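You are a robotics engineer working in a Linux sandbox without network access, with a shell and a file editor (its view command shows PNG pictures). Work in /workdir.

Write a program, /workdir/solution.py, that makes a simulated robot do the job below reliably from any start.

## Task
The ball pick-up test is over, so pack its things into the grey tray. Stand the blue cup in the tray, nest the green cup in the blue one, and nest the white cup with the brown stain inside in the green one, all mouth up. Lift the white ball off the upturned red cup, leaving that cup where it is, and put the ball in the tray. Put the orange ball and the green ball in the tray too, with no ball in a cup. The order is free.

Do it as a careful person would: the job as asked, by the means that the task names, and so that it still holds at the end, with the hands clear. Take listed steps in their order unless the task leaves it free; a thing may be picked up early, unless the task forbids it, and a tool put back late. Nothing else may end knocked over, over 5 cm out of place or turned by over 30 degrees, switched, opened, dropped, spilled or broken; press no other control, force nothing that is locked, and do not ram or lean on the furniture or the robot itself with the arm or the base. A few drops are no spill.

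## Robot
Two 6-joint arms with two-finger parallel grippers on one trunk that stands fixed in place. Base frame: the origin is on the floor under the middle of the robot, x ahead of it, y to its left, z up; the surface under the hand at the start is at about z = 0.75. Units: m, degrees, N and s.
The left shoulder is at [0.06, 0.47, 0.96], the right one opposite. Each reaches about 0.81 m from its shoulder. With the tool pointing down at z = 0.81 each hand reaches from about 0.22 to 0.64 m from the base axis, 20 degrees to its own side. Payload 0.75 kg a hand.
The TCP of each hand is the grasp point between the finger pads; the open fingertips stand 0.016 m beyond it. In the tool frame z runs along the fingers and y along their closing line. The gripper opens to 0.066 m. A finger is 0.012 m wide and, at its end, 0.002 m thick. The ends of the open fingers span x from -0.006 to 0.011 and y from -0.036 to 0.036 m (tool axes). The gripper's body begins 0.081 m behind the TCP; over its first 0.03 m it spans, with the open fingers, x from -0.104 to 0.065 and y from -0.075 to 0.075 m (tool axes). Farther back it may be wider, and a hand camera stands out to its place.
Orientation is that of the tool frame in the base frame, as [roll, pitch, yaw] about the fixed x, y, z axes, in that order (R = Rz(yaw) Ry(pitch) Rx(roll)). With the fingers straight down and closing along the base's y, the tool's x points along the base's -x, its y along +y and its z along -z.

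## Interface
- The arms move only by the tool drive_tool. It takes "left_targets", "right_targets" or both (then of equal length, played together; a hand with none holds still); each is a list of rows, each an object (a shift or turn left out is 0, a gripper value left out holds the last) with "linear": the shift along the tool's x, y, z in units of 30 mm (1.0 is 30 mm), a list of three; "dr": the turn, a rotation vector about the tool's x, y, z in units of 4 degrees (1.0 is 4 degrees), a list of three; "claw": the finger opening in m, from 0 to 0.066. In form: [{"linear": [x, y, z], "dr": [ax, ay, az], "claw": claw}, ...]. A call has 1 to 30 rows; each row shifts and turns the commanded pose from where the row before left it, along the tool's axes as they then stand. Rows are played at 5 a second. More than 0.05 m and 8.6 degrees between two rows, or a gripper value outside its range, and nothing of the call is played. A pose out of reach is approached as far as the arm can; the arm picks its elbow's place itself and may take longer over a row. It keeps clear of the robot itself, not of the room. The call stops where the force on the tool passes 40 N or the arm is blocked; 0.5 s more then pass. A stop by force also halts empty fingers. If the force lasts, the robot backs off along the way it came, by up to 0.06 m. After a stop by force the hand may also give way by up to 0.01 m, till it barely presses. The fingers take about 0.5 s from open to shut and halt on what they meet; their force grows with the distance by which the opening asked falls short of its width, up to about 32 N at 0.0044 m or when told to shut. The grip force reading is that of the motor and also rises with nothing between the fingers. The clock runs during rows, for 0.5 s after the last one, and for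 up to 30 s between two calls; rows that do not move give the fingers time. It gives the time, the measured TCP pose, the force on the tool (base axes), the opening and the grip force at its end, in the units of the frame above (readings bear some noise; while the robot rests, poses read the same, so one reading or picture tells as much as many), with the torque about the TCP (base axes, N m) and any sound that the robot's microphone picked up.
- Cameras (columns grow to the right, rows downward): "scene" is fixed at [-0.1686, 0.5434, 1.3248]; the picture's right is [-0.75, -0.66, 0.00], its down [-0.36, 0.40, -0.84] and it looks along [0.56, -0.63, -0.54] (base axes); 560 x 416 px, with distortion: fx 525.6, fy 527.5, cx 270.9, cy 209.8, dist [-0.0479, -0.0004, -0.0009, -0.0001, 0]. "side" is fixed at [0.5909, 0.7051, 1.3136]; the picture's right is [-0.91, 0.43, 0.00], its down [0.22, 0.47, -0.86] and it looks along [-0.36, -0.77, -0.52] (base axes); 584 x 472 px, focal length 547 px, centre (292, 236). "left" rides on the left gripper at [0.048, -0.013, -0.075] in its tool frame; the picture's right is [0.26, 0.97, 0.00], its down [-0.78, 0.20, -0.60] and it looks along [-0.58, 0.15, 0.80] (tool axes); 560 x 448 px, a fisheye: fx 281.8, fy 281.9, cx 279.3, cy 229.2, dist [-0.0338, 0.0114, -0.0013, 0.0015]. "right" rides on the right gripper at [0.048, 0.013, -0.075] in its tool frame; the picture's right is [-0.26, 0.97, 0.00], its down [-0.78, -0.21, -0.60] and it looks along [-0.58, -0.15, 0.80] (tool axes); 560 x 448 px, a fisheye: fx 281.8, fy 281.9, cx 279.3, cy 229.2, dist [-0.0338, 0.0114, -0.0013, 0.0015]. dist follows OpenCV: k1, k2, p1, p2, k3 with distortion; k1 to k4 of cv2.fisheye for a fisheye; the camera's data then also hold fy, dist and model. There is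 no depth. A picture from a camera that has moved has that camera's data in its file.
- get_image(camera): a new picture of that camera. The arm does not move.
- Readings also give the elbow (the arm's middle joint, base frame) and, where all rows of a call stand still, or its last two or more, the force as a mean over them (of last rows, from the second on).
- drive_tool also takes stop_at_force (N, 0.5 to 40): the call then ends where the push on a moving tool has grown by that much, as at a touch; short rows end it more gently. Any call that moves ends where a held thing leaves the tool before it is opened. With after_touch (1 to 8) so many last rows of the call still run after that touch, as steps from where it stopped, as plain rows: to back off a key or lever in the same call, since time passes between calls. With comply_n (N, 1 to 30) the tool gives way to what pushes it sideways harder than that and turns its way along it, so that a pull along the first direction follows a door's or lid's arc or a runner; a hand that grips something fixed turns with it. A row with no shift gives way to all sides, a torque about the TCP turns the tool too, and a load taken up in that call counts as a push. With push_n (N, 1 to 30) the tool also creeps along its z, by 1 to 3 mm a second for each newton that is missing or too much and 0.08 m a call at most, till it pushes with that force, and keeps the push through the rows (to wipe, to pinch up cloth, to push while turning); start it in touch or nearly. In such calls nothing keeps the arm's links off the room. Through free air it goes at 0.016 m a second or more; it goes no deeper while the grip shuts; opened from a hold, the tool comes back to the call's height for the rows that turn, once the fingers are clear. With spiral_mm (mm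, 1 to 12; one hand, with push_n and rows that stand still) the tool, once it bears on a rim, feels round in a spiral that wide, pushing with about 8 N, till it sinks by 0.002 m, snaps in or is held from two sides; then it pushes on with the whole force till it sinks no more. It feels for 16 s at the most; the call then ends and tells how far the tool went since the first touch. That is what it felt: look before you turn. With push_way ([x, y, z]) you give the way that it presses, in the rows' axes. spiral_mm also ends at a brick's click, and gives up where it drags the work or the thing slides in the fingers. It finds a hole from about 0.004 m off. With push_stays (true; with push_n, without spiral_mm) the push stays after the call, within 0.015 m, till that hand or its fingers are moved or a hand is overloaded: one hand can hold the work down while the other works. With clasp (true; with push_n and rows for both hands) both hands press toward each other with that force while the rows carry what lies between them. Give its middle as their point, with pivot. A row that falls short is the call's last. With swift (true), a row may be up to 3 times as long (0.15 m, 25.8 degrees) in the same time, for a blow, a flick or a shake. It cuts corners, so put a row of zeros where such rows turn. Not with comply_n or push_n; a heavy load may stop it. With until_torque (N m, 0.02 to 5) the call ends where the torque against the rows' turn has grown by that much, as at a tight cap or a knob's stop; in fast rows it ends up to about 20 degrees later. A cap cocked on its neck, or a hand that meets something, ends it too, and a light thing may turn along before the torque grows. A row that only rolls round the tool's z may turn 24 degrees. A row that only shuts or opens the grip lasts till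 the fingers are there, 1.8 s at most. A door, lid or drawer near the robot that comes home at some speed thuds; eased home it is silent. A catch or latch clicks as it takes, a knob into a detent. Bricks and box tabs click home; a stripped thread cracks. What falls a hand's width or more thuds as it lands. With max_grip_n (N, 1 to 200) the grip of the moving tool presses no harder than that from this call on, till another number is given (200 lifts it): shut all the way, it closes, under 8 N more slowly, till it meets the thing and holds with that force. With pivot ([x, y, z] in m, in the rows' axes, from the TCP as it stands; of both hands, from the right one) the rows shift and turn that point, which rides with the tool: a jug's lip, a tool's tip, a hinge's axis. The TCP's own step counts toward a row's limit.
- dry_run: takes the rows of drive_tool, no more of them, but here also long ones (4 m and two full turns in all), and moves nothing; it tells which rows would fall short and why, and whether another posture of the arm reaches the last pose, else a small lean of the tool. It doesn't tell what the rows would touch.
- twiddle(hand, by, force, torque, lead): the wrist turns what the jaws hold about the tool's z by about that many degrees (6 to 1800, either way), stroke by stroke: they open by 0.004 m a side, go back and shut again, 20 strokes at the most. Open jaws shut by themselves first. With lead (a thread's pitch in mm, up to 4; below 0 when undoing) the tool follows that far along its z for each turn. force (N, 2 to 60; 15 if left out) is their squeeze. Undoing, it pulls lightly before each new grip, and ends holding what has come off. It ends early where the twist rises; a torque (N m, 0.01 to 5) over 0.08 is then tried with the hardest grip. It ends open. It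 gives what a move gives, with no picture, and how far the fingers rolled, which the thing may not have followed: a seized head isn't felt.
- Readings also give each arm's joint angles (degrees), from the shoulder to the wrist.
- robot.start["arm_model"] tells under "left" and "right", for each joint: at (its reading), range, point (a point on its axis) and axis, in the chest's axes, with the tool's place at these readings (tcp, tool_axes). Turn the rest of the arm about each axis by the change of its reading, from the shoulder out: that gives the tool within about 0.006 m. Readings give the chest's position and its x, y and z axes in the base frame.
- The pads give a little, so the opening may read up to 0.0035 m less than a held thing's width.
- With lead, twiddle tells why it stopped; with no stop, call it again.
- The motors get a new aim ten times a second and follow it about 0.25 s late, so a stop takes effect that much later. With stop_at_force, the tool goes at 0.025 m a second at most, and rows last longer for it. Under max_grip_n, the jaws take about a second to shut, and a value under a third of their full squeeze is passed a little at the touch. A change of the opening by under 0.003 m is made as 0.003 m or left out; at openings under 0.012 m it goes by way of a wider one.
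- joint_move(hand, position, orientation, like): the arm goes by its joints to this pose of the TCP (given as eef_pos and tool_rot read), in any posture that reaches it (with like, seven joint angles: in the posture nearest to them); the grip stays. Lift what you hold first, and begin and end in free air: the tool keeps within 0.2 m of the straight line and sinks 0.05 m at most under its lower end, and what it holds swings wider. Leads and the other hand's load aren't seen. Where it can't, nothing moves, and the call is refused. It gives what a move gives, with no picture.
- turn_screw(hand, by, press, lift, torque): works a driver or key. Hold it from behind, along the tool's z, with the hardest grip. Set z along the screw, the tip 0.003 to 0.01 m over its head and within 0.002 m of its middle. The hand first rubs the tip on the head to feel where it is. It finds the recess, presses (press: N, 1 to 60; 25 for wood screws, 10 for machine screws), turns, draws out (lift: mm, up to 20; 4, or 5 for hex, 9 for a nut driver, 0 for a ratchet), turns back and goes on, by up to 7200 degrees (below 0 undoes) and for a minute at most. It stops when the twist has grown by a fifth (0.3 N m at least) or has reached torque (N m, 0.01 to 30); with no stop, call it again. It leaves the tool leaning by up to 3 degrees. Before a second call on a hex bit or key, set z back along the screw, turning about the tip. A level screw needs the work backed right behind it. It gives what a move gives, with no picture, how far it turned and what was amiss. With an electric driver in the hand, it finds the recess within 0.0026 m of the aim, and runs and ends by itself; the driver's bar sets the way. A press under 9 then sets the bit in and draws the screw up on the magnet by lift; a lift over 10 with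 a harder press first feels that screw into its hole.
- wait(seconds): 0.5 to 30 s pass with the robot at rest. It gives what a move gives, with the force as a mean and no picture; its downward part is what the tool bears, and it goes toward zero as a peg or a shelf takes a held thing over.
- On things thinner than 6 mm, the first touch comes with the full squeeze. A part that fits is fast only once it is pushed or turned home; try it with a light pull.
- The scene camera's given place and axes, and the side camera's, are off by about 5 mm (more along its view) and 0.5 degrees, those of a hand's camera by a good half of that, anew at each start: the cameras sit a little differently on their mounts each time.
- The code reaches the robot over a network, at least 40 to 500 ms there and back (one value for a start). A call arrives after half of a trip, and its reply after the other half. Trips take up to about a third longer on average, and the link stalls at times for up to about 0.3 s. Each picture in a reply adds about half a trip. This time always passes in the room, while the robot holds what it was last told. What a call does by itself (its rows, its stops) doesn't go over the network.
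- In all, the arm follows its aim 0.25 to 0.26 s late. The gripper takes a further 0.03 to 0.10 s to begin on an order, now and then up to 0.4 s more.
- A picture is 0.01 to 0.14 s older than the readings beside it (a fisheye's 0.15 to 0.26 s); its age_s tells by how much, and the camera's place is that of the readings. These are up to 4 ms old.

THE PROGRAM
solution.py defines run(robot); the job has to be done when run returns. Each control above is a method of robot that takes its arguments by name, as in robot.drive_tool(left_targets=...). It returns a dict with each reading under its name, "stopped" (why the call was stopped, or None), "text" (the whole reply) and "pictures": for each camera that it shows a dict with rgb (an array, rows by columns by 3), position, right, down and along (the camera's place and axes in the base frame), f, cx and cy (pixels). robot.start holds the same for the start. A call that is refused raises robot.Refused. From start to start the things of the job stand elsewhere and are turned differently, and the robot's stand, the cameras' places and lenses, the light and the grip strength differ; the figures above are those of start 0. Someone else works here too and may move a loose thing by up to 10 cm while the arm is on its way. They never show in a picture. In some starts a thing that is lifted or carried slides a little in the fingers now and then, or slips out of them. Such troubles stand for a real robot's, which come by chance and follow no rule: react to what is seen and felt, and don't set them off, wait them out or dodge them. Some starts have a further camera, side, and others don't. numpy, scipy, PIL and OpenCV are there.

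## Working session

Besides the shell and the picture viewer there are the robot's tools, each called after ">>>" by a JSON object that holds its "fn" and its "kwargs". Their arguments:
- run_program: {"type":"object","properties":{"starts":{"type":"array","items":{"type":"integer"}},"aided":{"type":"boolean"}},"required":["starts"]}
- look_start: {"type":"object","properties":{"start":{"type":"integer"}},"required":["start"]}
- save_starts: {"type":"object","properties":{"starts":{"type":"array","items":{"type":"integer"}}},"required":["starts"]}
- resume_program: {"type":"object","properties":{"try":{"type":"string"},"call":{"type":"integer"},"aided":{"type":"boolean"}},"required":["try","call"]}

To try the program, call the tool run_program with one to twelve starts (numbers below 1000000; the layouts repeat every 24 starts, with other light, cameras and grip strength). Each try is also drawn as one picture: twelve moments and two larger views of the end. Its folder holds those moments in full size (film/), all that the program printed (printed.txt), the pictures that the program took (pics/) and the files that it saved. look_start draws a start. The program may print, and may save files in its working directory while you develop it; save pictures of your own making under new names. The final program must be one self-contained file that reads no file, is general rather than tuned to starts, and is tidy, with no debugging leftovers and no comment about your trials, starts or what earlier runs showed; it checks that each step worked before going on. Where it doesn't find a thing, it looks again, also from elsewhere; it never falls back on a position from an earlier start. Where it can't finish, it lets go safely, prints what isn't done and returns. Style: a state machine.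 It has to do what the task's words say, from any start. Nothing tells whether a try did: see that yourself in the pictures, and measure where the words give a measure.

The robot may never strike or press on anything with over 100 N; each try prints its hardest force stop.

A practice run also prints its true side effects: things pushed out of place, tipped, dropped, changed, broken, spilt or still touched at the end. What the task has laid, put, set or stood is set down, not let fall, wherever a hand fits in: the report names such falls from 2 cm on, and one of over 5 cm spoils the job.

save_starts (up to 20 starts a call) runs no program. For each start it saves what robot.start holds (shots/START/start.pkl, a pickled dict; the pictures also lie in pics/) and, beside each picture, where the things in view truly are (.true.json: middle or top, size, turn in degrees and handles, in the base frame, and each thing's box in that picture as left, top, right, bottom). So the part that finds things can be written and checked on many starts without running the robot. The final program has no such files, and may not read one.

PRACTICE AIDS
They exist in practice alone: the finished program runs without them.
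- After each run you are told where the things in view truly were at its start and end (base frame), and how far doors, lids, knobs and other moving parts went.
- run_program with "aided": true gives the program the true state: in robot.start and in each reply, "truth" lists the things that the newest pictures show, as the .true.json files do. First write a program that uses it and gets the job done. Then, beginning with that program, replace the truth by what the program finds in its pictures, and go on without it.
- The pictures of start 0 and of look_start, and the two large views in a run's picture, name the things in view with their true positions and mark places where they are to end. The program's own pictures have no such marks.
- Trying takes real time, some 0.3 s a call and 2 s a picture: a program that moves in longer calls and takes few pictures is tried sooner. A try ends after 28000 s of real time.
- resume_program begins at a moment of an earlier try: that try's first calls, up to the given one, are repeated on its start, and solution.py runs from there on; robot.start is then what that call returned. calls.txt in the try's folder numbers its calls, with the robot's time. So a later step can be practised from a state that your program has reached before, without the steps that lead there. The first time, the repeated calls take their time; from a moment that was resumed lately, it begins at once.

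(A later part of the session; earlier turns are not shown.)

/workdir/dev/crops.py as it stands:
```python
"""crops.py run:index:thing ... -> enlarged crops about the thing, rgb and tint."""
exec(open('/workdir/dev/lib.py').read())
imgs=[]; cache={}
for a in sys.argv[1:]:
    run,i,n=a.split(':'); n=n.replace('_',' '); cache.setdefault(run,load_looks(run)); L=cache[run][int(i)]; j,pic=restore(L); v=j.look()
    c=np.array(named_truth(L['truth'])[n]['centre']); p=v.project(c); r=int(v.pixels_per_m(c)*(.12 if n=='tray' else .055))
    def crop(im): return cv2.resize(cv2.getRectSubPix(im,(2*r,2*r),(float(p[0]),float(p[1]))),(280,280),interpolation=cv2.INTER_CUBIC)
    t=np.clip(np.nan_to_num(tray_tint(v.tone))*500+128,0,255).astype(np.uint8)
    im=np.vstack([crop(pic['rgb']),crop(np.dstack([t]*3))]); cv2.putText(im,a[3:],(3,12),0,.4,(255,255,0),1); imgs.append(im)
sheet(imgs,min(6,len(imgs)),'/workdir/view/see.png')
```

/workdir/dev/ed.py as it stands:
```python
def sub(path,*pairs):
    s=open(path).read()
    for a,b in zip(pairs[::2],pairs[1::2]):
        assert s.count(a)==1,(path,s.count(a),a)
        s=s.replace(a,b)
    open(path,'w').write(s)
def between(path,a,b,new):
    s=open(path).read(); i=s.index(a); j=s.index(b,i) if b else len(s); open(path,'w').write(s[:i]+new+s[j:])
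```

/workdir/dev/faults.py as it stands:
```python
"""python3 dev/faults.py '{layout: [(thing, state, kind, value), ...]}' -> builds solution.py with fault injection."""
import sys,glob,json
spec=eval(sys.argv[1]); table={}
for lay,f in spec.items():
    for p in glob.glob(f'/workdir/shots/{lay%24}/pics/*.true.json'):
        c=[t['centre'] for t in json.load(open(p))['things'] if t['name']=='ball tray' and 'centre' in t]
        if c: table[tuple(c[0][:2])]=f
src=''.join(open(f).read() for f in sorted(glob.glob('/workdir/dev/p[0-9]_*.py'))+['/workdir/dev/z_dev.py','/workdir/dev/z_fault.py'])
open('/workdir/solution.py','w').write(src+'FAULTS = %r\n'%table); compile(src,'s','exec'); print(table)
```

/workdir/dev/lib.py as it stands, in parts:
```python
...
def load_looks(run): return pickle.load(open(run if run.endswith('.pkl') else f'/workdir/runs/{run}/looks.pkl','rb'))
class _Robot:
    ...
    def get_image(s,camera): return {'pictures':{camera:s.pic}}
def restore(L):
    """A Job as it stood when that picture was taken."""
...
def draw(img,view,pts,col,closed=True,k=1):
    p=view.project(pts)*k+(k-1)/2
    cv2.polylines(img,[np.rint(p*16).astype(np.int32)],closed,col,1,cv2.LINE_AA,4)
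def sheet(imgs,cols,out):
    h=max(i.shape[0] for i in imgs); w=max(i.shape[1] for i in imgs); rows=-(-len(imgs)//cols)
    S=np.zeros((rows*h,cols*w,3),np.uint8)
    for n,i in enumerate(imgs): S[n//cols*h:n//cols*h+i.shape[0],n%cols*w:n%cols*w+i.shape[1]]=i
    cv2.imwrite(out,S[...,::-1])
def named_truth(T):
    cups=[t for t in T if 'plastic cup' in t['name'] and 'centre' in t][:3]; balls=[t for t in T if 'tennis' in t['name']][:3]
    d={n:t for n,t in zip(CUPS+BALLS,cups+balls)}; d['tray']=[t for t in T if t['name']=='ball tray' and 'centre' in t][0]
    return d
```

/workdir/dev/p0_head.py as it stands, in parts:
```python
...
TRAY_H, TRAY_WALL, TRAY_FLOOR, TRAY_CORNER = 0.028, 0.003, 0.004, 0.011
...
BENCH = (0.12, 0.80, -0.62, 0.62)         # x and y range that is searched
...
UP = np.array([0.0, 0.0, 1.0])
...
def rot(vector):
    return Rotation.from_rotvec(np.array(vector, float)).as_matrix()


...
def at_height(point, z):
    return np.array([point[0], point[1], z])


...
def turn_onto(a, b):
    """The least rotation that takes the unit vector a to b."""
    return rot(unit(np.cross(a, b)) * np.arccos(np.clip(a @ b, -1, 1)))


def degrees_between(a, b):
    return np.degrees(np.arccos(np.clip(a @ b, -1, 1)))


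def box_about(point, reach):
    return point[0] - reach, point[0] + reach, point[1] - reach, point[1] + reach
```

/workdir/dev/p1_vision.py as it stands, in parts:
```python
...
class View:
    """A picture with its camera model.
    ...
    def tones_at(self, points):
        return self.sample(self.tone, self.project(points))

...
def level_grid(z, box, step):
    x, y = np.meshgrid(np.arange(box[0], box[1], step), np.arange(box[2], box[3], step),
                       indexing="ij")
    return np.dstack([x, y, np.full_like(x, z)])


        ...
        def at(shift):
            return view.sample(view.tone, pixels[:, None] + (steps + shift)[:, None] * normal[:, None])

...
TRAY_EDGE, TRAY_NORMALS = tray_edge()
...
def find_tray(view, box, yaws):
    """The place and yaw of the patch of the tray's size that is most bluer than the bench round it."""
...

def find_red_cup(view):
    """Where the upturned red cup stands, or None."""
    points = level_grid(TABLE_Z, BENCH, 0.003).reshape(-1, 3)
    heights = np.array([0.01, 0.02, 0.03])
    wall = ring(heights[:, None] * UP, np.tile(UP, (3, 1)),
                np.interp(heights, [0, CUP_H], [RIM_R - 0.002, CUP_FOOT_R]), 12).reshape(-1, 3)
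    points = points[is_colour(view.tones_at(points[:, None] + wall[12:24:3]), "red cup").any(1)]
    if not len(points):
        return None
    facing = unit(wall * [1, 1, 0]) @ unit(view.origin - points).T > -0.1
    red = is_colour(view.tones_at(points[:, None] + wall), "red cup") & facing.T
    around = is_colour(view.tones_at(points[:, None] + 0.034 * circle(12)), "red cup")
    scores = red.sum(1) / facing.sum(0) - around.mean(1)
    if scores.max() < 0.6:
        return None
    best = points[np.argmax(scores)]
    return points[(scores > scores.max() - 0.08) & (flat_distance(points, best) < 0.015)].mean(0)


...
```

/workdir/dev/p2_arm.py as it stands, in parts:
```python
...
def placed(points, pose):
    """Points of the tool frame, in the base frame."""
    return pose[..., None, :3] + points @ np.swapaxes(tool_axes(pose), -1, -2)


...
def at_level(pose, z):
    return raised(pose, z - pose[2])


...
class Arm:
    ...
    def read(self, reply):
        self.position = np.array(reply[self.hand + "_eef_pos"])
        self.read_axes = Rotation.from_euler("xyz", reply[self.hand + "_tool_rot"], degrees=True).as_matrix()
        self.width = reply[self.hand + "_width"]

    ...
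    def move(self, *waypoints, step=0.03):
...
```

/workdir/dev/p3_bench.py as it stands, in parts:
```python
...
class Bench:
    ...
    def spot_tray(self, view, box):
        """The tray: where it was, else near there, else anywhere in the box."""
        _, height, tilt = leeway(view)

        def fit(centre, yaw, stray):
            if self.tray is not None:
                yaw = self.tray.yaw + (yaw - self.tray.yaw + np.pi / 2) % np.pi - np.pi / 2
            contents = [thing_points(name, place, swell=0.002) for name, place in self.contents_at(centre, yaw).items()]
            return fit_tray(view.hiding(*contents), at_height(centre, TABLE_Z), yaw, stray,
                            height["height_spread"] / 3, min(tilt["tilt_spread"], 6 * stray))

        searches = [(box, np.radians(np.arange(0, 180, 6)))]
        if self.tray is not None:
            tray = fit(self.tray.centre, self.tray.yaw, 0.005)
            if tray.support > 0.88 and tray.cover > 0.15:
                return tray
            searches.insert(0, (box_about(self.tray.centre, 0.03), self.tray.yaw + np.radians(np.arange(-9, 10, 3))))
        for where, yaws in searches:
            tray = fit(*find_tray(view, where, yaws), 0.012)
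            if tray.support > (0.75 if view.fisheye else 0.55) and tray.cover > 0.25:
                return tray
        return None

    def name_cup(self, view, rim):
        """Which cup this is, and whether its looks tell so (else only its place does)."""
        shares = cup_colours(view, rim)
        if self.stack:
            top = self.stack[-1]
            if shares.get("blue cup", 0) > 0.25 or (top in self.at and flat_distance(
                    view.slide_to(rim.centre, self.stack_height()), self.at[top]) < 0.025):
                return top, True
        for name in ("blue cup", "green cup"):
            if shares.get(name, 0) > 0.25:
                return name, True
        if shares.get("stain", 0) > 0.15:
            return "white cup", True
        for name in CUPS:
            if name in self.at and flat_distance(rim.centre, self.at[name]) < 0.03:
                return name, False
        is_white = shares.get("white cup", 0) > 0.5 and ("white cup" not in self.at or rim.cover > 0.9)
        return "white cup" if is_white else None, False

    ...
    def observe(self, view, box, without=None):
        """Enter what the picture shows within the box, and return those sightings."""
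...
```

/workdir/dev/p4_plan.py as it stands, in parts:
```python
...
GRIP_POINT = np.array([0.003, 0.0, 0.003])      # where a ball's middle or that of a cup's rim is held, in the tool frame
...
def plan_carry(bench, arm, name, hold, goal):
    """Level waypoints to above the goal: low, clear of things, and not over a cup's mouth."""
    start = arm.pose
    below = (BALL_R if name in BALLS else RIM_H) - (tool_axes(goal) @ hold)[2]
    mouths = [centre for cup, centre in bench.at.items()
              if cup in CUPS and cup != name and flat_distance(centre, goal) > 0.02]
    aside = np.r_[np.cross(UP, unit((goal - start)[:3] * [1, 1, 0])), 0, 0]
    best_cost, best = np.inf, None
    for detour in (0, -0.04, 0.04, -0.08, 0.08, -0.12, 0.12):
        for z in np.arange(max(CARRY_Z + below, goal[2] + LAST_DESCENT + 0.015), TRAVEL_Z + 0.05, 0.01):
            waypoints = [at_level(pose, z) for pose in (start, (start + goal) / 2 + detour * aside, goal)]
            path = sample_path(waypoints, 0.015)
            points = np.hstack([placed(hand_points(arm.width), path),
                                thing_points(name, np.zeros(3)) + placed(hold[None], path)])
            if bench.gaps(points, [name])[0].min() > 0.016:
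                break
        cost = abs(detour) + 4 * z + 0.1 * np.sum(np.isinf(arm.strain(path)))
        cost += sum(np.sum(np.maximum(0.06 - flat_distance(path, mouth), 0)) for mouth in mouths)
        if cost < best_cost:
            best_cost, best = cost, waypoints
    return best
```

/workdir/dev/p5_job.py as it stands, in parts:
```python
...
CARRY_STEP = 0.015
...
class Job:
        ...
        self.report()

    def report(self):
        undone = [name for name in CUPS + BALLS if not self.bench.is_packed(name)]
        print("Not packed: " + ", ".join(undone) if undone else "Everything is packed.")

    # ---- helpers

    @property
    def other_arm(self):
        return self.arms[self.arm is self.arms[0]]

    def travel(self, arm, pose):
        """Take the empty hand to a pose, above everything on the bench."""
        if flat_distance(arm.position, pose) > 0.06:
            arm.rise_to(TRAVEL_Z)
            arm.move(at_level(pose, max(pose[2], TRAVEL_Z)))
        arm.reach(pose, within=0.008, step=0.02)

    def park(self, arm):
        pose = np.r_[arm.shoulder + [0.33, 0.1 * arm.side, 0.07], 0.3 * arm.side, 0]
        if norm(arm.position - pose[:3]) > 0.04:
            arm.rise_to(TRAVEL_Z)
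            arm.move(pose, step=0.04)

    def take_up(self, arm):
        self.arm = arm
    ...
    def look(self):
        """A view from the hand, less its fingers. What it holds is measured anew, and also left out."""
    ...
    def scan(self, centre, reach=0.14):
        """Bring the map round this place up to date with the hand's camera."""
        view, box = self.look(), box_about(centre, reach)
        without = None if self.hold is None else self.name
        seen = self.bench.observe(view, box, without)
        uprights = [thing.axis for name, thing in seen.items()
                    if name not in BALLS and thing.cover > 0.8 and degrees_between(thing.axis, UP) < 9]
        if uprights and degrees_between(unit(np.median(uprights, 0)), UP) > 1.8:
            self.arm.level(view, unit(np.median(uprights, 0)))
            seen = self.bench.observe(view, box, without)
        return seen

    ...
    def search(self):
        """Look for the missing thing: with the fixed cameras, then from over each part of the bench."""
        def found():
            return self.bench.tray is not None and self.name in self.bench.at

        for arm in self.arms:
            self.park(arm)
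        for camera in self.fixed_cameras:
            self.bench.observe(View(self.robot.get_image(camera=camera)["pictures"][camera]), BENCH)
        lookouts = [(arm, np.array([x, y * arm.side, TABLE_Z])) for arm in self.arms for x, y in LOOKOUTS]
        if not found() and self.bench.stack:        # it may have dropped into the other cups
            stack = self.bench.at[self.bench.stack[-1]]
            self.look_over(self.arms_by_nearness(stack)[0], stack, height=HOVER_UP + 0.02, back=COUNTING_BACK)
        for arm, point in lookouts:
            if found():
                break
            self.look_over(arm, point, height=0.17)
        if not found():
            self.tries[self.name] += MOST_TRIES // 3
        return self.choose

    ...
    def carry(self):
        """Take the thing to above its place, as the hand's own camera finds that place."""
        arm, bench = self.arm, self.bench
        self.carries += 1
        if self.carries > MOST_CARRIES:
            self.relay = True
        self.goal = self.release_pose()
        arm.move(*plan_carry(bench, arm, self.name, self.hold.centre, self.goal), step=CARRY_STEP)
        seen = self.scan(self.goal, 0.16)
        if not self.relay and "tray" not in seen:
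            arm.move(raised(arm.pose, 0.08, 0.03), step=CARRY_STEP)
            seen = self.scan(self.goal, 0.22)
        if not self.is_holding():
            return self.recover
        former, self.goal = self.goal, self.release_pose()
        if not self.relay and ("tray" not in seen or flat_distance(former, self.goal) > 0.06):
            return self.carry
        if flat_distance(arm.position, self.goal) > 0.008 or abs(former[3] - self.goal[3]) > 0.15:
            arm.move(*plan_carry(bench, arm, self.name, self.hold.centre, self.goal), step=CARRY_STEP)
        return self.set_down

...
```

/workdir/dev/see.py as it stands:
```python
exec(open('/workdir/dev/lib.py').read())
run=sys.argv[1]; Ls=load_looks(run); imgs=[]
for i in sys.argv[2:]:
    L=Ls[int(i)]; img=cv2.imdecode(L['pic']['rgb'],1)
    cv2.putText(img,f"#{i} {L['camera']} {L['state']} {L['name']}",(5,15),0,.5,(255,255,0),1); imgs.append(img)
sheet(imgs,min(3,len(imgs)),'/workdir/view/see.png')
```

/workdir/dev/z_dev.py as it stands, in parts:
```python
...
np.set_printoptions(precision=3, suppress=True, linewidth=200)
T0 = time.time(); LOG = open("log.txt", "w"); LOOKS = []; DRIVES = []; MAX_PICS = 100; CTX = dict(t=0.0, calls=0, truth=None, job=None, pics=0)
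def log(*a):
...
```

```bash
cd /workdir && export OMP_NUM_THREADS=1 && cat > /tmp/e.py <<'EOF'
exec(open('dev/ed.py').read())
sub('dev/p1_vision.py','''def find_red_cup(view):''','''def floor_light(view, tray):
    """How bright the floor of a supposed tray is; a dark mat has the tray's tint but not its light."""
    floor = level_grid(TRAY_H / 2, (-0.07, 0.071, -0.04, 0.041), 0.01) @ rot(tray.yaw * UP).T
    light = view.tones_at(tray.centre + floor)[..., 0]
    return np.nanmedian(light) if np.isfinite(light).any() else -np.inf


def find_red_cup(view):''')
between('dev/p3_bench.py','        searches = [(box, np.radians(np.arange(0, 180, 6)))]','    def name_cup','''        least = 0.75 if view.fisheye else 0.53
        if self.tray is not None:
            tray = fit(self.tray.centre, self.tray.yaw, 0.005)
            if tray.support > 0.88 and tray.cover > 0.15:
                return tray
            yaws = self.tray.yaw + np.radians(np.arange(-9, 10, 3))
            tray = fit(*find_tray(view, box_about(self.tray.centre, 0.03), yaws), 0.012)
            if tray.support > least and tray.cover > 0.25 and (view.fisheye or floor_light(view, tray) > -0.42):
                return tray
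            box = box_about(self.tray.centre, 0.13) if view.fisheye else box
        tray = fit(*find_tray(view, box, np.radians(np.arange(0, 180, 6))), 0.012)
        return tray if tray.support > least and tray.cover > 0.4 and floor_light(view, tray) > -0.42 else None

''')
sub('dev/p3_bench.py','else near there, else anywhere in the box.','else near there, else farther off.')
sub('dev/p4_plan.py','''            waypoints = [at_level(pose, z) for pose in (start, (start + goal) / 2 + detour * aside, goal)]
''','''            waypoints = [at_level(pose, max(z, level)) for pose, level in zip(
                (start, (start + goal) / 2 + detour * aside, goal), np.linspace(start[2], z, 3))]
''','"""Level waypoints to above','"""Waypoints to above')
sub('dev/p5_job.py','''            arm.move(pose, step=0.04)

''','''            arm.move(pose, step=0.04 if self.hold is None else CARRY_STEP)

    def survey(self):
        """Take both hands out of the way, and bring the map up to date with the fixed cameras."""
        for arm in self.arms:
            self.park(arm)
        for camera in self.fixed_cameras:
            view = View(self.robot.get_image(camera=camera)["pictures"][camera])
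            self.bench.observe(view, BENCH, self.held)

''','''        for arm in self.arms:
            self.park(arm)
        for camera in self.fixed_cameras:
            self.bench.observe(View(self.robot.get_image(camera=camera)["pictures"][camera]), BENCH)
        lookouts''','''        self.survey()
        lookouts''',
'''    def travel(self''','''    @property
    def held(self):
        return None if self.hold is None else self.name

    def travel(self''',
'''        without = None if self.hold is None else self.name
        seen = self.bench.observe(view, box, without)''','''        seen = self.bench.observe(view, box, self.held)''',
'''            seen = self.bench.observe(view, box, without)''','''            seen = self.bench.observe(view, box, self.held)''',
'''            seen = self.scan(self.goal, 0.22)
''','''            seen = self.scan(self.goal, 0.22)
            if "tray" not in seen:
                self.survey()
''')
EOF
python3 /tmp/e.py && python3 dev/t_looks.py '009*' '008*' | grep -v "check \(green\|white\) cup MISS" | tail -40
```

```text
009_start1011 22 approach white ball FALSE vis0.17 [ 2. 33. -1.] s1.00/0.70
009_start1019 30 check tray MISS vis0.82 
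009_start1021 32 check tray MISS vis0.49 
008_start12 35 check tray MISS vis0.81 
008_start17 28 carry tray FALSE vis0.41 [ 5. 33.  4.] s1.00/0.38
008_start17 30 check tray FALSE vis0.84 [ 4. 33. 10.] s0.89/0.78
008_start17 45 check white ball FALSE vis1.00 [10. 41.  5.] s0.92/0.92
008_start17 45 check tray FALSE vis0.85 [ 2. 32. 13.] s0.96/0.80
008_start18 6 approach white ball FALSE vis0.00 [23. 42. -2.] s0.97/0.47
008_start18 42 check tray MISS vis0.72 
008_start4 37 check orange ball MISS vis0.78 
tray        ok 230 miss 4 false 3  |xy| p50 5 p95 14  |z| p50 2 p95 6  support p5 0.88
blue cup    ok 42 miss 0 false 0  |xy| p50 3 p95 10  |z| p50 1 p95 4  support p5 1.00
green cup   ok 51 miss 12 false 0  |xy| p50 4 p95 11  |z| p50 1 p95 5  support p5 1.00
white cup   ok 130 miss 14 false 0  |xy| p50 6 p95 11  |z| p50 2 p95 6  support p5 0.97
white ball  ok 171 miss 0 false 3  |xy| p50 6 p95 16  |z| p50 2 p95 7  support p5 0.95
orange ball ok 81 miss 1 false 0  |xy| p50 5 p95 14  |z| p50 2 p95 5  support p5 1.00
green ball  ok 74 miss 0 false 0  |xy| p50 5 p95 12  |z| p50 1 p95 6  support p5 0.90
cpu 0.92
```

```bash
cd /workdir && export OMP_NUM_THREADS=1 && python3 dev/crops.py 009_start1019:30:tray 008_start12:35:tray 008_start18:42:tray 009_start1021:32:tray 008_start4:37:orange_ball; for r in 009_start1019:30 008_start12:35 008_start18:42; do grep -A2 "picture #${r#*:} " runs/${r%:*}/log.txt | cut -c1-120; done
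```

```text
 206.1 c111   picture #30 right
 206.1 c111     seen orange ball [400.9 -2.7 773.9] s1.00/1.00 off[-1.1 -2.7 -0.1]
 206.1 c111     seen white ball [335.2 -13.4 775.5] s1.00/1.00 off[-0.8 -2.4 1.5]
 248.8 c132   picture #35 right
 248.8 c132     seen orange ball [389.9 -108.8 773.9] s1.00/1.00 off[1.9 3.2 -0.1]
 248.8 c132     seen white ball [426.0 -157.6 774.3] s1.00/1.00 off[-2.0 0.4 0.3]
 282.2 c157   picture #42 right
 282.2 c157     seen tray [481.6 -149.1 748.5] s0.80/0.45 tilt1.4 off[2.6 9.9 -1.5]
 282.2 c157     seen white cup [483.7 -205.0 810.7] s1.00/1.00 tilt2.3 off[-0.3 8.0 0.5]
```

View /workdir/view/see.png

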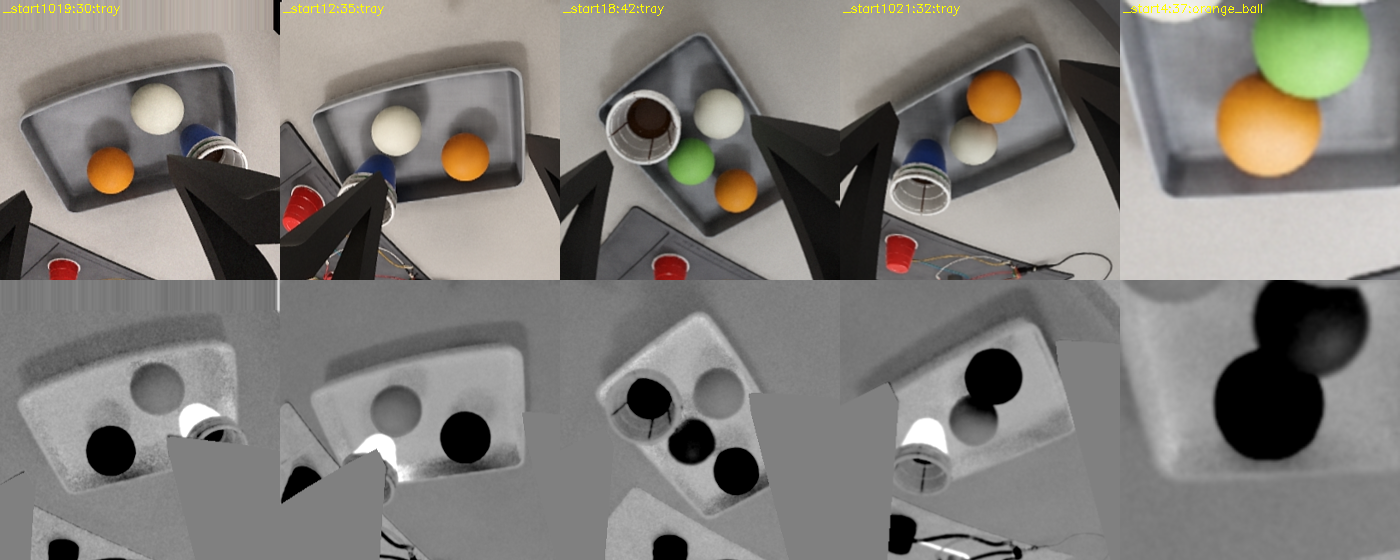

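```bash
cd /workdir && export OMP_NUM_THREADS=1 && cat > /tmp/t.py <<'EOF'
exec(open('/workdir/dev/lib.py').read())
_f=fit_tray; imgs=[]
def fit_tray(view,c,yaw,stray,h,t):
    r=_f(view,c,yaw,stray,h,t); print('   from',((c-p)*1e3)[:2].round(),round(np.degrees(yaw)),'->',((r.centre-p)*1e3).round(),round(np.degrees(r.yaw)),'s%.2f/%.2f tilt %.1f'%(r.support,r.cover,degrees_between(r.axis,UP)),'light %.2f'%floor_light(view,r))
    im=pic['rgb'].copy(); im[np.isnan(view.tone[...,0])]//=2
    for z in (0,TRAY_H): draw(im,view,r.centre+(TRAY_EDGE+z*UP)@(turn_onto(UP,r.axis)@rot(r.yaw*UP)).T,(255,0,0))
    if stray>.01 and len(imgs)<=n: imgs.append(im)
    return r
for n,(run,i) in enumerate((('009_start1019',30),('008_start12',35),('008_start18',42))):
    L=load_looks(run)[i]; j,pic=restore(L); T=named_truth(L['truth']); p=at_height(T['tray']['centre'],.75); print(run,T['tray']['yaw'])
    j.bench.at[j.name]=placed(GRIP_POINT[None],j.goal)[0]
    j.bench.spot_tray(j.look(),box_about(j.goal,.14))
sheet(imgs,3,'view/see.png')
EOF
python3 /tmp/t.py
```

```text
009_start1019 -32.0
   from [ 0. -2.] 148 -> [1. 0. 0.] 147 s0.67/0.51 tilt 1.6 light -0.47
   from [0. 1.] 148 -> [2. 2. 1.] 148 s0.69/0.53 tilt 4.8 light -0.49
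   from [ 2. -0.] 144 -> [1. 2. 1.] 148 s0.69/0.56 tilt 2.0 light -0.50
008_start12 -15.0
   from [-4.  2.] 162 -> [ 0.  4. -0.] 162 s0.75/0.51 tilt 0.5 light -0.37
   from [2. 5.] 162 -> [ 0.  4. -0.] 162 s0.74/0.50 tilt 0.7 light -0.43
   from [4. 4.] 162 -> [ 1.  4. -1.] 161 s0.72/0.54 tilt 0.4 light -0.42
008_start18 -106.0
   from [-1. 14.] 73 -> [ 3. 10. -2.] 73 s0.85/0.50 tilt 1.1 light -0.59
   from [2. 8.] 73 -> [ 3.  6. -5.] 70 s0.68/0.35 tilt 6.4 light -0.52
   from [ 1. 10.] 72 -> [ 3. 10. -2.] 73 s0.79/0.41 tilt 1.6 light -0.59
```

View /workdir/view/see.png

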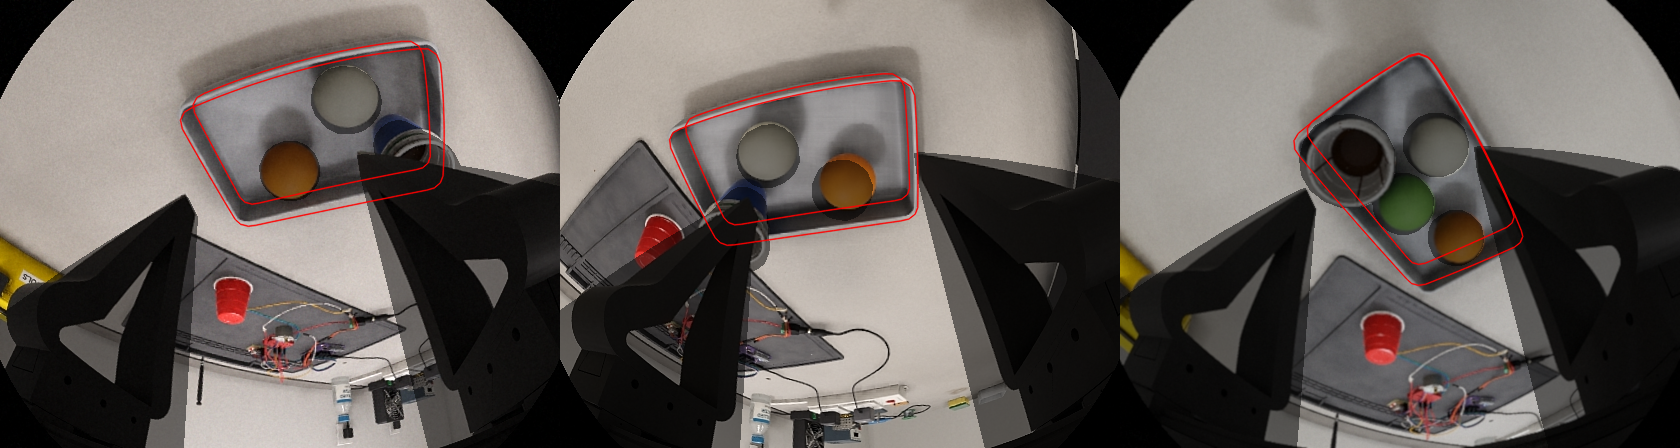

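```bash
cd /workdir && export OMP_NUM_THREADS=1 && cat > /tmp/e.py <<'EOF'
exec(open('dev/ed.py').read())
sub('dev/p3_bench.py','''            tray = fit(*find_tray(view, box_about(self.tray.centre, 0.03), yaws), 0.012)
            if tray.support > least and tray.cover > 0.25 and (view.fisheye or floor_light(view, tray) > -0.42):
                return tray
''','''            tray = max(tray, fit(*find_tray(view, box_about(self.tray.centre, 0.03), yaws), 0.012),
                       key=lambda match: match.support + match.cover)
            if view.fisheye and (tray.support > least and tray.cover > 0.25 or tray.cover > 0.48):
                return tray
            if tray.support > least and tray.cover > 0.25 and floor_light(view, tray) > -0.42:
                return tray
''')
sub('dev/z_dev.py','MAX_PICS = 100','MAX_PICS = 140')
EOF
python3 /tmp/e.py && python3 dev/t_looks.py '009*' '008*' | grep "^tray\| tray "
python3 dev/faults.py '{
7:[("no side",None),("blue cup","approach","shift",(.06,.07)),("blue cup","carry","tray",(-.03,.09,.4)),("green cup","carry","tray",(.05,-.07,-.3)),("white ball","carry","tray",(0,.1,0)),("green ball","carry","tray",(.07,-.07,0))],
18:[("no side",None),("blue cup","carry","tray",(-.05,.08,-.4)),("green cup","approach","shift",(.05,-.07)),("white cup","carry","tray",(-.1,0,0)),("white ball","approach","shift",(0,.1)),("orange ball","carry","tray",(0,-.1,.3)),("green ball","approach","shift",(.07,.07))],
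2:[("no side",None)], 12:[("no side",None)]}' >/dev/null
```

```text
008_start17 28 carry tray FALSE vis0.41 [ 5. 33.  4.] s1.00/0.38
008_start17 30 check tray FALSE vis0.84 [ 4. 33. 10.] s0.89/0.78
008_start17 45 check tray FALSE vis0.85 [ 2. 32. 13.] s0.96/0.80
tray        ok 234 miss 0 false 3  |xy| p50 5 p95 14  |z| p50 2 p95 6  support p5 0.85
```

>>> {"fn": "run_program", "kwargs": {"starts": [1063,1050,1058,1044], "aided": true}}

```text
start 1063: the program ran to its end; ended at 391 s after 193 calls; force stops 0; side effects: none; picture: runs/012_start1063/film.png
truly, at the start (base frame, m): small plastic cup middle [0.412, 0.205, 0.772], turned 58.0 degrees; ball tray top [0.366, -0.033, 0.754], turned 97.0 degrees; small plastic cup middle [0.248, 0.251, 0.772], turned 10.0 degrees; stained plastic cup middle [0.24, 0.113, 0.772], turned 176.0 degrees; table tennis ball middle [0.587, 0.07, 0.816], turned -90.0 degrees; table tennis ball middle [0.486, -0.27, 0.77], turned 174.0 degrees; table tennis ball middle [0.387, -0.234, 0.77], turned 39.0 degrees; ball tray middle [0.366, -0.033, 0.764], turned 97.0 degrees; small plastic cup middle [0.587, 0.07, 0.774], turned -90.0 degrees; barrel power plug middle [0.52, 0.297, 0.761], turned -124.0 degrees; yellow link wire middle [0.581, 0.156, 0.755]; taped wire joint middle [0.541, 0.246, 0.755], turned -104.0 degrees; barrel power jack middle [0.546, 0.279, 0.76], turned -124.0 degrees; three-wire connector middle [0.649, 0.102, 0.753], turned -18.0 degrees; white return wire middle [0.589, 0.177, 0.754]
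truly, at the end (base frame, m): small plastic cup middle [0.381, 0.023, 0.776], turned -5.0 degrees; ball tray top [0.366, -0.033, 0.754], turned 97.0 degrees; small plastic cup middle [0.381, 0.023, 0.783], turned -40.0 degrees; stained plastic cup middle [0.381, 0.023, 0.789], turned -85.0 degrees; table tennis ball middle [0.33, 0.015, 0.774], turned -63.0 degrees; table tennis ball middle [0.381, -0.059, 0.774], turned 123.0 degrees; table tennis ball middle [0.339, -0.057, 0.774], turned 12.0 degrees; ball tray middle [0.366, -0.033, 0.764], turned 97.0 degrees; bench scale tare button middle [0.474, -0.515, 0.769], slid to -0.0 (shut 0.0, open 0.002); battery tester slider middle [0.508, -0.691, 0.779], slid to -0.0 (shut 0.0, open 0.012); cleaning cloth middle [0.3, -0.668, 0.753], its own corners [[0.192, -0.577, 0.756], [0.207, -0.775, 0.754], [0.406, -0.759, 0.753], [0.391, -0.56, 0.753]], 100% lying open; motor power cord middle [0.513, 0.492, 0.758]; bench power switch middle [0.525, 0.7, 0.781], turned to 10.0 degrees (shut -10.0, open 10.0); battery tester middle [0.53, -0.66, 0.767], turned -90.0 degrees; motor power adapter middle [0.597, 0.694, 0.799], turned -90.0 degrees; bench scale middle [0.56, -0.46, 0.759], turned -90.0 degrees
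truly, parts that move: bench scale tare button slides from 0 (shut) to 2 (open) mm: -0 at the start, -0 to -0 on the way, -0 at the end; battery tester slider slides from 0 (shut) to 12 (open) mm: -0 at the start, -0 to -0 on the way, -0 at the end; bench power switch turns from -10 (shut) to 10 (open) degrees: 10 at the start, 10 to 10 on the way, 10 at the end; motor shaft turns from 0 (shut) to 360 (open) degrees: -0 at the start, -0 to -0 on the way, -0 at the end; tool box clasp turns from 0 (shut) to 80 (open) degrees: 0 at the start, 0 to 0 on the way, 0 at the end; tool box handle turns from 0 (shut) to 90 (open) degrees: -0 at the start, -0 to -0 on the way, -0 at the end; tool box lid turns from 0 (shut) to 100 (open) degrees: -0 at the start, -0 to -0 on the way, -0 at the end
Everything is packed.
t 390.6 real 400 cpu 67 pics 56 {'blue cup': 3, 'green cup': 2, 'white cup': 1, 'white ball': 1, 'orange ball': 1, 'green ball': 1}

start 1050: the program ran to its end; ended at 447 s after 199 calls; force stops 0; side effects: none; picture: runs/012_start1050/film.png
truly, at the start (base frame, m): small plastic cup middle [0.449, 0.007, 0.772], turned 55.0 degrees; ball tray top [0.477, -0.157, 0.754], turned -106.0 degrees; small plastic cup middle [0.385, 0.283, 0.772], turned 31.0 degrees; stained plastic cup middle [0.238, -0.039, 0.772], turned -176.0 degrees; table tennis ball middle [0.637, -0.08, 0.816], turned -90.0 degrees; table tennis ball middle [0.609, -0.269, 0.77], turned 80.0 degrees; table tennis ball middle [0.402, -0.471, 0.77], turned -98.0 degrees; ball tray middle [0.477, -0.157, 0.764], turned -106.0 degrees; small plastic cup middle [0.637, -0.08, 0.774], turned -90.0 degrees; barrel power plug middle [0.57, 0.147, 0.761], turned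 -124.0 degrees; taped wire joint middle [0.591, 0.096, 0.755], turned -104.0 degrees; barrel power jack middle [0.596, 0.129, 0.76], turned -124.0 degrees; yellow link wire middle [0.631, 0.006, 0.755]
truly, at the end (base frame, m): small plastic cup middle [0.485, -0.218, 0.776], turned -21.0 degrees; ball tray top [0.477, -0.157, 0.754], turned -106.0 degrees; small plastic cup middle [0.485, -0.218, 0.783], turned -86.0 degrees; stained plastic cup middle [0.485, -0.218, 0.789], turned 147.0 degrees; table tennis ball middle [0.502, -0.13, 0.774], turned -128.0 degrees; table tennis ball middle [0.455, -0.172, 0.774], turned 23.0 degrees; table tennis ball middle [0.463, -0.11, 0.774], turned 172.0 degrees; ball tray middle [0.477, -0.157, 0.764], turned -106.0 degrees; bench power switch middle [0.575, 0.55, 0.781], turned to 10.0 degrees (shut -10.0, open 10.0); bench scale tare button middle [0.524, -0.665, 0.769], slid to -0.0 (shut 0.0, open 0.002); motor power adapter middle [0.647, 0.544, 0.799], turned -90.0 degrees; bench scale middle [0.61, -0.61, 0.759], turned -90.0 degrees; cleaning cloth middle [0.35, -0.818, 0.753], its own corners [[0.242, -0.727, 0.756], [0.257, -0.925, 0.754], [0.456, -0.909, 0.753], [0.441, -0.71, 0.753]], 100% lying open; motor power cord middle [0.563, 0.342, 0.758]; battery tester slider middle [0.558, -0.841, 0.779], slid to -0.0 (shut 0.0, open 0.012); battery tester middle [0.58, -0.81, 0.767], turned -90.0 degrees
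truly, parts that move: bench power switch turns from -10 (shut) to 10 (open) degrees: 10 at the start, 10 to 10 on the way, 10 at the end; tool box clasp turns from 0 (shut) to 80 (open) degrees: 0 at the start, 0 to 0 on the way, 0 at the end; bench scale tare button slides from 0 (shut) to 2 (open) mm: -0 at the start, -0 to -0 on the way, -0 at the end; battery tester slider slides from 0 (shut) to 12 (open) mm: -0 at the start, -0 to -0 on the way, -0 at the end; motor shaft turns from 0 (shut) to 360 (open) degrees: -0 at the start, -0 to -0 on the way, -0 at the end; tool box handle turns from 0 (shut) to 90 (open) degrees: -0 at the start, -0 to -0 on the way, -0 at the end; tool box lid turns from 0 (shut) to 100 (open) degrees: -0 at the start, -0 to -0 on the way, -0 at the end
Everything is packed.
t 446.9 real 447 cpu 84 pics 57 {'blue cup': 1, 'green cup': 4, 'white cup': 1, 'white ball': 2, 'orange ball': 1, 'green ball': 1}

start 1058: the program ran to its end; ended at 261 s after 145 calls; force stops 0; side effects: none; picture: runs/012_start1058/film.png
truly, at the start (base frame, m): small plastic cup middle [0.305, 0.253, 0.772], turned -51.0 degrees; ball tray top [0.459, 0.052, 0.754], turned -90.0 degrees; small plastic cup middle [0.371, 0.451, 0.772], turned -75.0 degrees; stained plastic cup middle [0.32, 0.144, 0.772], turned -62.0 degrees; table tennis ball middle [0.587, 0.07, 0.816], turned -90.0 degrees; table tennis ball middle [0.42, -0.123, 0.77], turned 20.0 degrees; table tennis ball middle [0.386, -0.235, 0.77], turned -101.0 degrees; ball tray middle [0.459, 0.052, 0.764], turned -90.0 degrees; motor power cord middle [0.513, 0.492, 0.758]; barrel power plug middle [0.52, 0.297, 0.761], turned -124.0 degrees; barrel power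 jack middle [0.546, 0.279, 0.76], turned -124.0 degrees; red spare wire middle [0.58, 0.284, 0.759]; orange extension wire middle [0.584, 0.283, 0.76]; brown extension wire middle [0.585, 0.281, 0.76]; taped wire joint middle [0.541, 0.246, 0.755], turned -104.0 degrees; small plastic cup middle [0.587, 0.07, 0.774], turned -90.0 degrees
truly, at the end (base frame, m): small plastic cup middle [0.434, 0.105, 0.776], turned -129.0 degrees; ball tray top [0.459, 0.052, 0.754], turned -90.0 degrees; small plastic cup middle [0.435, 0.105, 0.783], turned -114.0 degrees; stained plastic cup middle [0.435, 0.105, 0.789], turned -40.0 degrees; table tennis ball middle [0.475, 0.071, 0.774], turned -87.0 degrees; table tennis ball middle [0.441, 0.021, 0.774], turned -19.0 degrees; table tennis ball middle [0.483, 0.014, 0.774], turned -147.0 degrees; ball tray middle [0.459, 0.052, 0.764], turned -90.0 degrees; bench scale tare button middle [0.474, -0.515, 0.769], slid to -0.0 (shut 0.0, open 0.002); battery tester slider middle [0.508, -0.691, 0.779], slid to -0.0 (shut 0.0, open 0.012); cleaning cloth middle [0.3, -0.668, 0.753], its own corners [[0.192, -0.577, 0.756], [0.207, -0.775, 0.754], [0.406, -0.759, 0.753], [0.391, -0.56, 0.753]], 100% lying open; battery tester middle [0.53, -0.66, 0.767], turned -90.0 degrees; motor power cord middle [0.513, 0.492, 0.758]; bench scale middle [0.56, -0.46, 0.759], turned -90.0 degrees; motor power adapter middle [0.597, 0.694, 0.799], turned -90.0 degrees; battery middle [0.655, -0.621, 0.757], turned 84.0 degrees
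truly, parts that move: bench scale tare button slides from 0 (shut) to 2 (open) mm: -0 at the start, -0 to -0 on the way, -0 at the end; battery tester slider slides from 0 (shut) to 12 (open) mm: -0 at the start, -0 to -0 on the way, -0 at the end; motor shaft turns from 0 (shut) to 360 (open) degrees: -0 at the start, -0 to -0 on the way, -0 at the end; tool box clasp turns from 0 (shut) to 80 (open) degrees: 0 at the start, 0 to 0 on the way, 0 at the end; bench power switch turns from -10 (shut) to 10 (open) degrees: 10 at the start, 10 to 10 on the way, 10 at the end
Everything is packed.
t 260.8 real 255 cpu 38 pics 39 {'blue cup': 1, 'green cup': 1, 'white cup': 1, 'white ball': 1, 'orange ball': 1, 'green ball': 1}

start 1044: the program ran to its end; ended at 310 s after 166 calls; force stops 0; side effects: none; picture: runs/012_start1044/film.png
truly, at the start (base frame, m): small plastic cup middle [0.379, 0.028, 0.772], turned -93.0 degrees; ball tray top [0.418, -0.137, 0.754], turned -15.0 degrees; small plastic cup middle [0.407, 0.186, 0.772], turned 28.0 degrees; stained plastic cup middle [0.244, -0.012, 0.772], turned 126.0 degrees; table tennis ball middle [0.587, -0.13, 0.816], turned -90.0 degrees; table tennis ball middle [0.572, -0.322, 0.77], turned -22.0 degrees; table tennis ball middle [0.388, -0.333, 0.77], turned 29.0 degrees; ball tray middle [0.418, -0.137, 0.764], turned -15.0 degrees; small plastic cup middle [0.587, -0.13, 0.774], turned -90.0 degrees; barrel power plug middle [0.52, 0.097, 0.761], turned -124.0 degrees; taped wire joint middle [0.541, 0.046, 0.755], turned -104.0 degrees; barrel power jack middle [0.546, 0.079, 0.76], turned -124.0 degrees; yellow link wire middle [0.581, -0.044, 0.755]; white return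 wire middle [0.589, -0.023, 0.754]; red spare wire middle [0.58, 0.084, 0.759]; orange extension wire middle [0.584, 0.083, 0.76]
truly, at the end (base frame, m): small plastic cup middle [0.466, -0.145, 0.776], turned -153.0 degrees; ball tray top [0.418, -0.137, 0.754], turned -15.0 degrees; small plastic cup middle [0.466, -0.145, 0.783], turned -12.0 degrees; stained plastic cup middle [0.466, -0.145, 0.789], turned 7.0 degrees; table tennis ball middle [0.39, -0.097, 0.774], turned 25.0 degrees; table tennis ball middle [0.409, -0.162, 0.774], turned 17.0 degrees; table tennis ball middle [0.368, -0.142, 0.774], turned 24.0 degrees; ball tray middle [0.418, -0.137, 0.764], turned -15.0 degrees; bench power switch middle [0.525, 0.5, 0.781], turned to 10.0 degrees (shut -10.0, open 10.0); bench scale tare button middle [0.474, -0.715, 0.769], slid to -0.0 (shut 0.0, open 0.002); motor power adapter middle [0.597, 0.494, 0.799], turned -90.0 degrees; practice circuit board middle [0.54, 0.66, 0.758], turned -84.0 degrees; bench scale middle [0.56, -0.66, 0.759], turned -90.0 degrees; computer power adapter middle [0.693, 0.494, 0.799], turned -90.0 degrees; motor power cord middle [0.513, 0.292, 0.758]; cleaning cloth middle [0.3, -0.868, 0.753], its own corners [[0.192, -0.777, 0.756], [0.207, -0.975, 0.754], [0.406, -0.959, 0.753], [0.391, -0.76, 0.753]], 100% lying open
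truly, parts that move: bench power switch turns from -10 (shut) to 10 (open) degrees: 10 at the start, 10 to 10 on the way, 10 at the end; bench scale tare button slides from 0 (shut) to 2 (open) mm: -0 at the start, -0 to -0 on the way, -0 at the end; motor shaft turns from 0 (shut) to 360 (open) degrees: -0 at the start, -0 to -0 on the way, -0 at the end; tool box clasp turns from 0 (shut) to 80 (open) degrees: 0 at the start, 0 to 0 on the way, 0 at the end; tool box handle turns from 0 (shut) to 90 (open) degrees: -0 at the start, -0 to -0 on the way, -0 at the end; tool box lid turns from 0 (shut) to 100 (open) degrees: -0 at the start, -0 to -0 on the way, -0 at the end
Everything is packed.
t 309.5 real 312 cpu 42 pics 45 {'blue cup': 1, 'green cup': 2, 'white cup': 1, 'white ball': 1, 'orange ball': 1, 'green ball': 1}
```

```bash
cd /workdir && export OMP_NUM_THREADS=1 && python3 dev/audit.py '012*' | grep -v FAULT | cut -c1-420; for d in runs/01[12]*; do echo -n "$d: "; awk '/CHECK (green|white) cup/ && !/relay/{f=1} f&&/seen .* cup/{printf "%s | ", ($0~/ n[0-9]/)? $4" "substr($0,match($0,/ n[0-9]/),3) : $4" -"} /CHOOSE/{f=0}' $d/log.txt; echo; done
```

```text
012_start1044 Fmax 23  Bc/r:agcsk Gc/l*:agcsk Gc/r:agcsk Wc/r:agcsk Wb/r:agcsk Ob/r:agcsk Gb/r:agcskif
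012_start1050 Fmax 29  Bc/r:agccsk Gc/l*:a<SEARCH c28> Gc/l*:agcsk Gc/r:agcsk Wc/r:agccsk<SEARCH c104> Wb/r:agcsk Ob/r:agccsk Gb/r:agcskif
012_start1058 Fmax 30  Bc/l:agcsk Gc/l:agcsk Wc/l:agcsk Wb/l:agcsk Ob/r:agcsk Gb/r:agcskif
012_start1063 Fmax 27  Bc/l:a<SEARCH c4> Bc/l:agccsk Gc/l:agcsk Gc/l:agcsk Wc/l:agcsk Wb/l:agccsk Ob/r:agcsk Gb/r:agccskif
runs/011_start1032: white - | green  n2 | 
runs/011_start1037: 
runs/011_start1039: green  n2 | white  n3 | 
runs/011_start1043: green  n2 | white  n3 | 
runs/012_start1044: green  n2 | white  n3 | 
runs/012_start1050: green  n2 | white  n3 | 
runs/012_start1058: white - | green  n2 | white  n3 | 
runs/012_start1063: green  n2 | white - | white  n3 | 
```

```bash
cd /workdir && export OMP_NUM_THREADS=1 && python3 dev/see.py 011_start1037 3 7 13 && python3 - <<'EOF'
import pickle
st=pickle.load(open('/workdir/shots/0/start.pkl','rb')); print(st['arm_model']['left']['range'],st['arm_model']['right']['range'])
L=pickle.load(open('/workdir/runs/011_start1037/looks.pkl','rb'))[3]; print([t for t in L['truth'] if 'cup' in t['name']][0])
EOF
```

```text
[[-175.0, 175.0], [-104.0, 70.0], [0.0, 0.0], [2.0, 178.0], [-175.0, 175.0], [-105.0, 126.0], [-175.0, 175.0]] [[-175.0, 175.0], [-104.0, 70.0], [0.0, 0.0], [2.0, 178.0], [-175.0, 175.0], [-105.0, 126.0], [-175.0, 175.0]]
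{'name': 'small plastic cup', 'centre': [0.387, 0.07, 0.774], 'size': [0.05, 0.05, 0.045], 'yaw': 54.0, 'tilt': 79, 'foot_top_z': [0.741, 0.807]}
```

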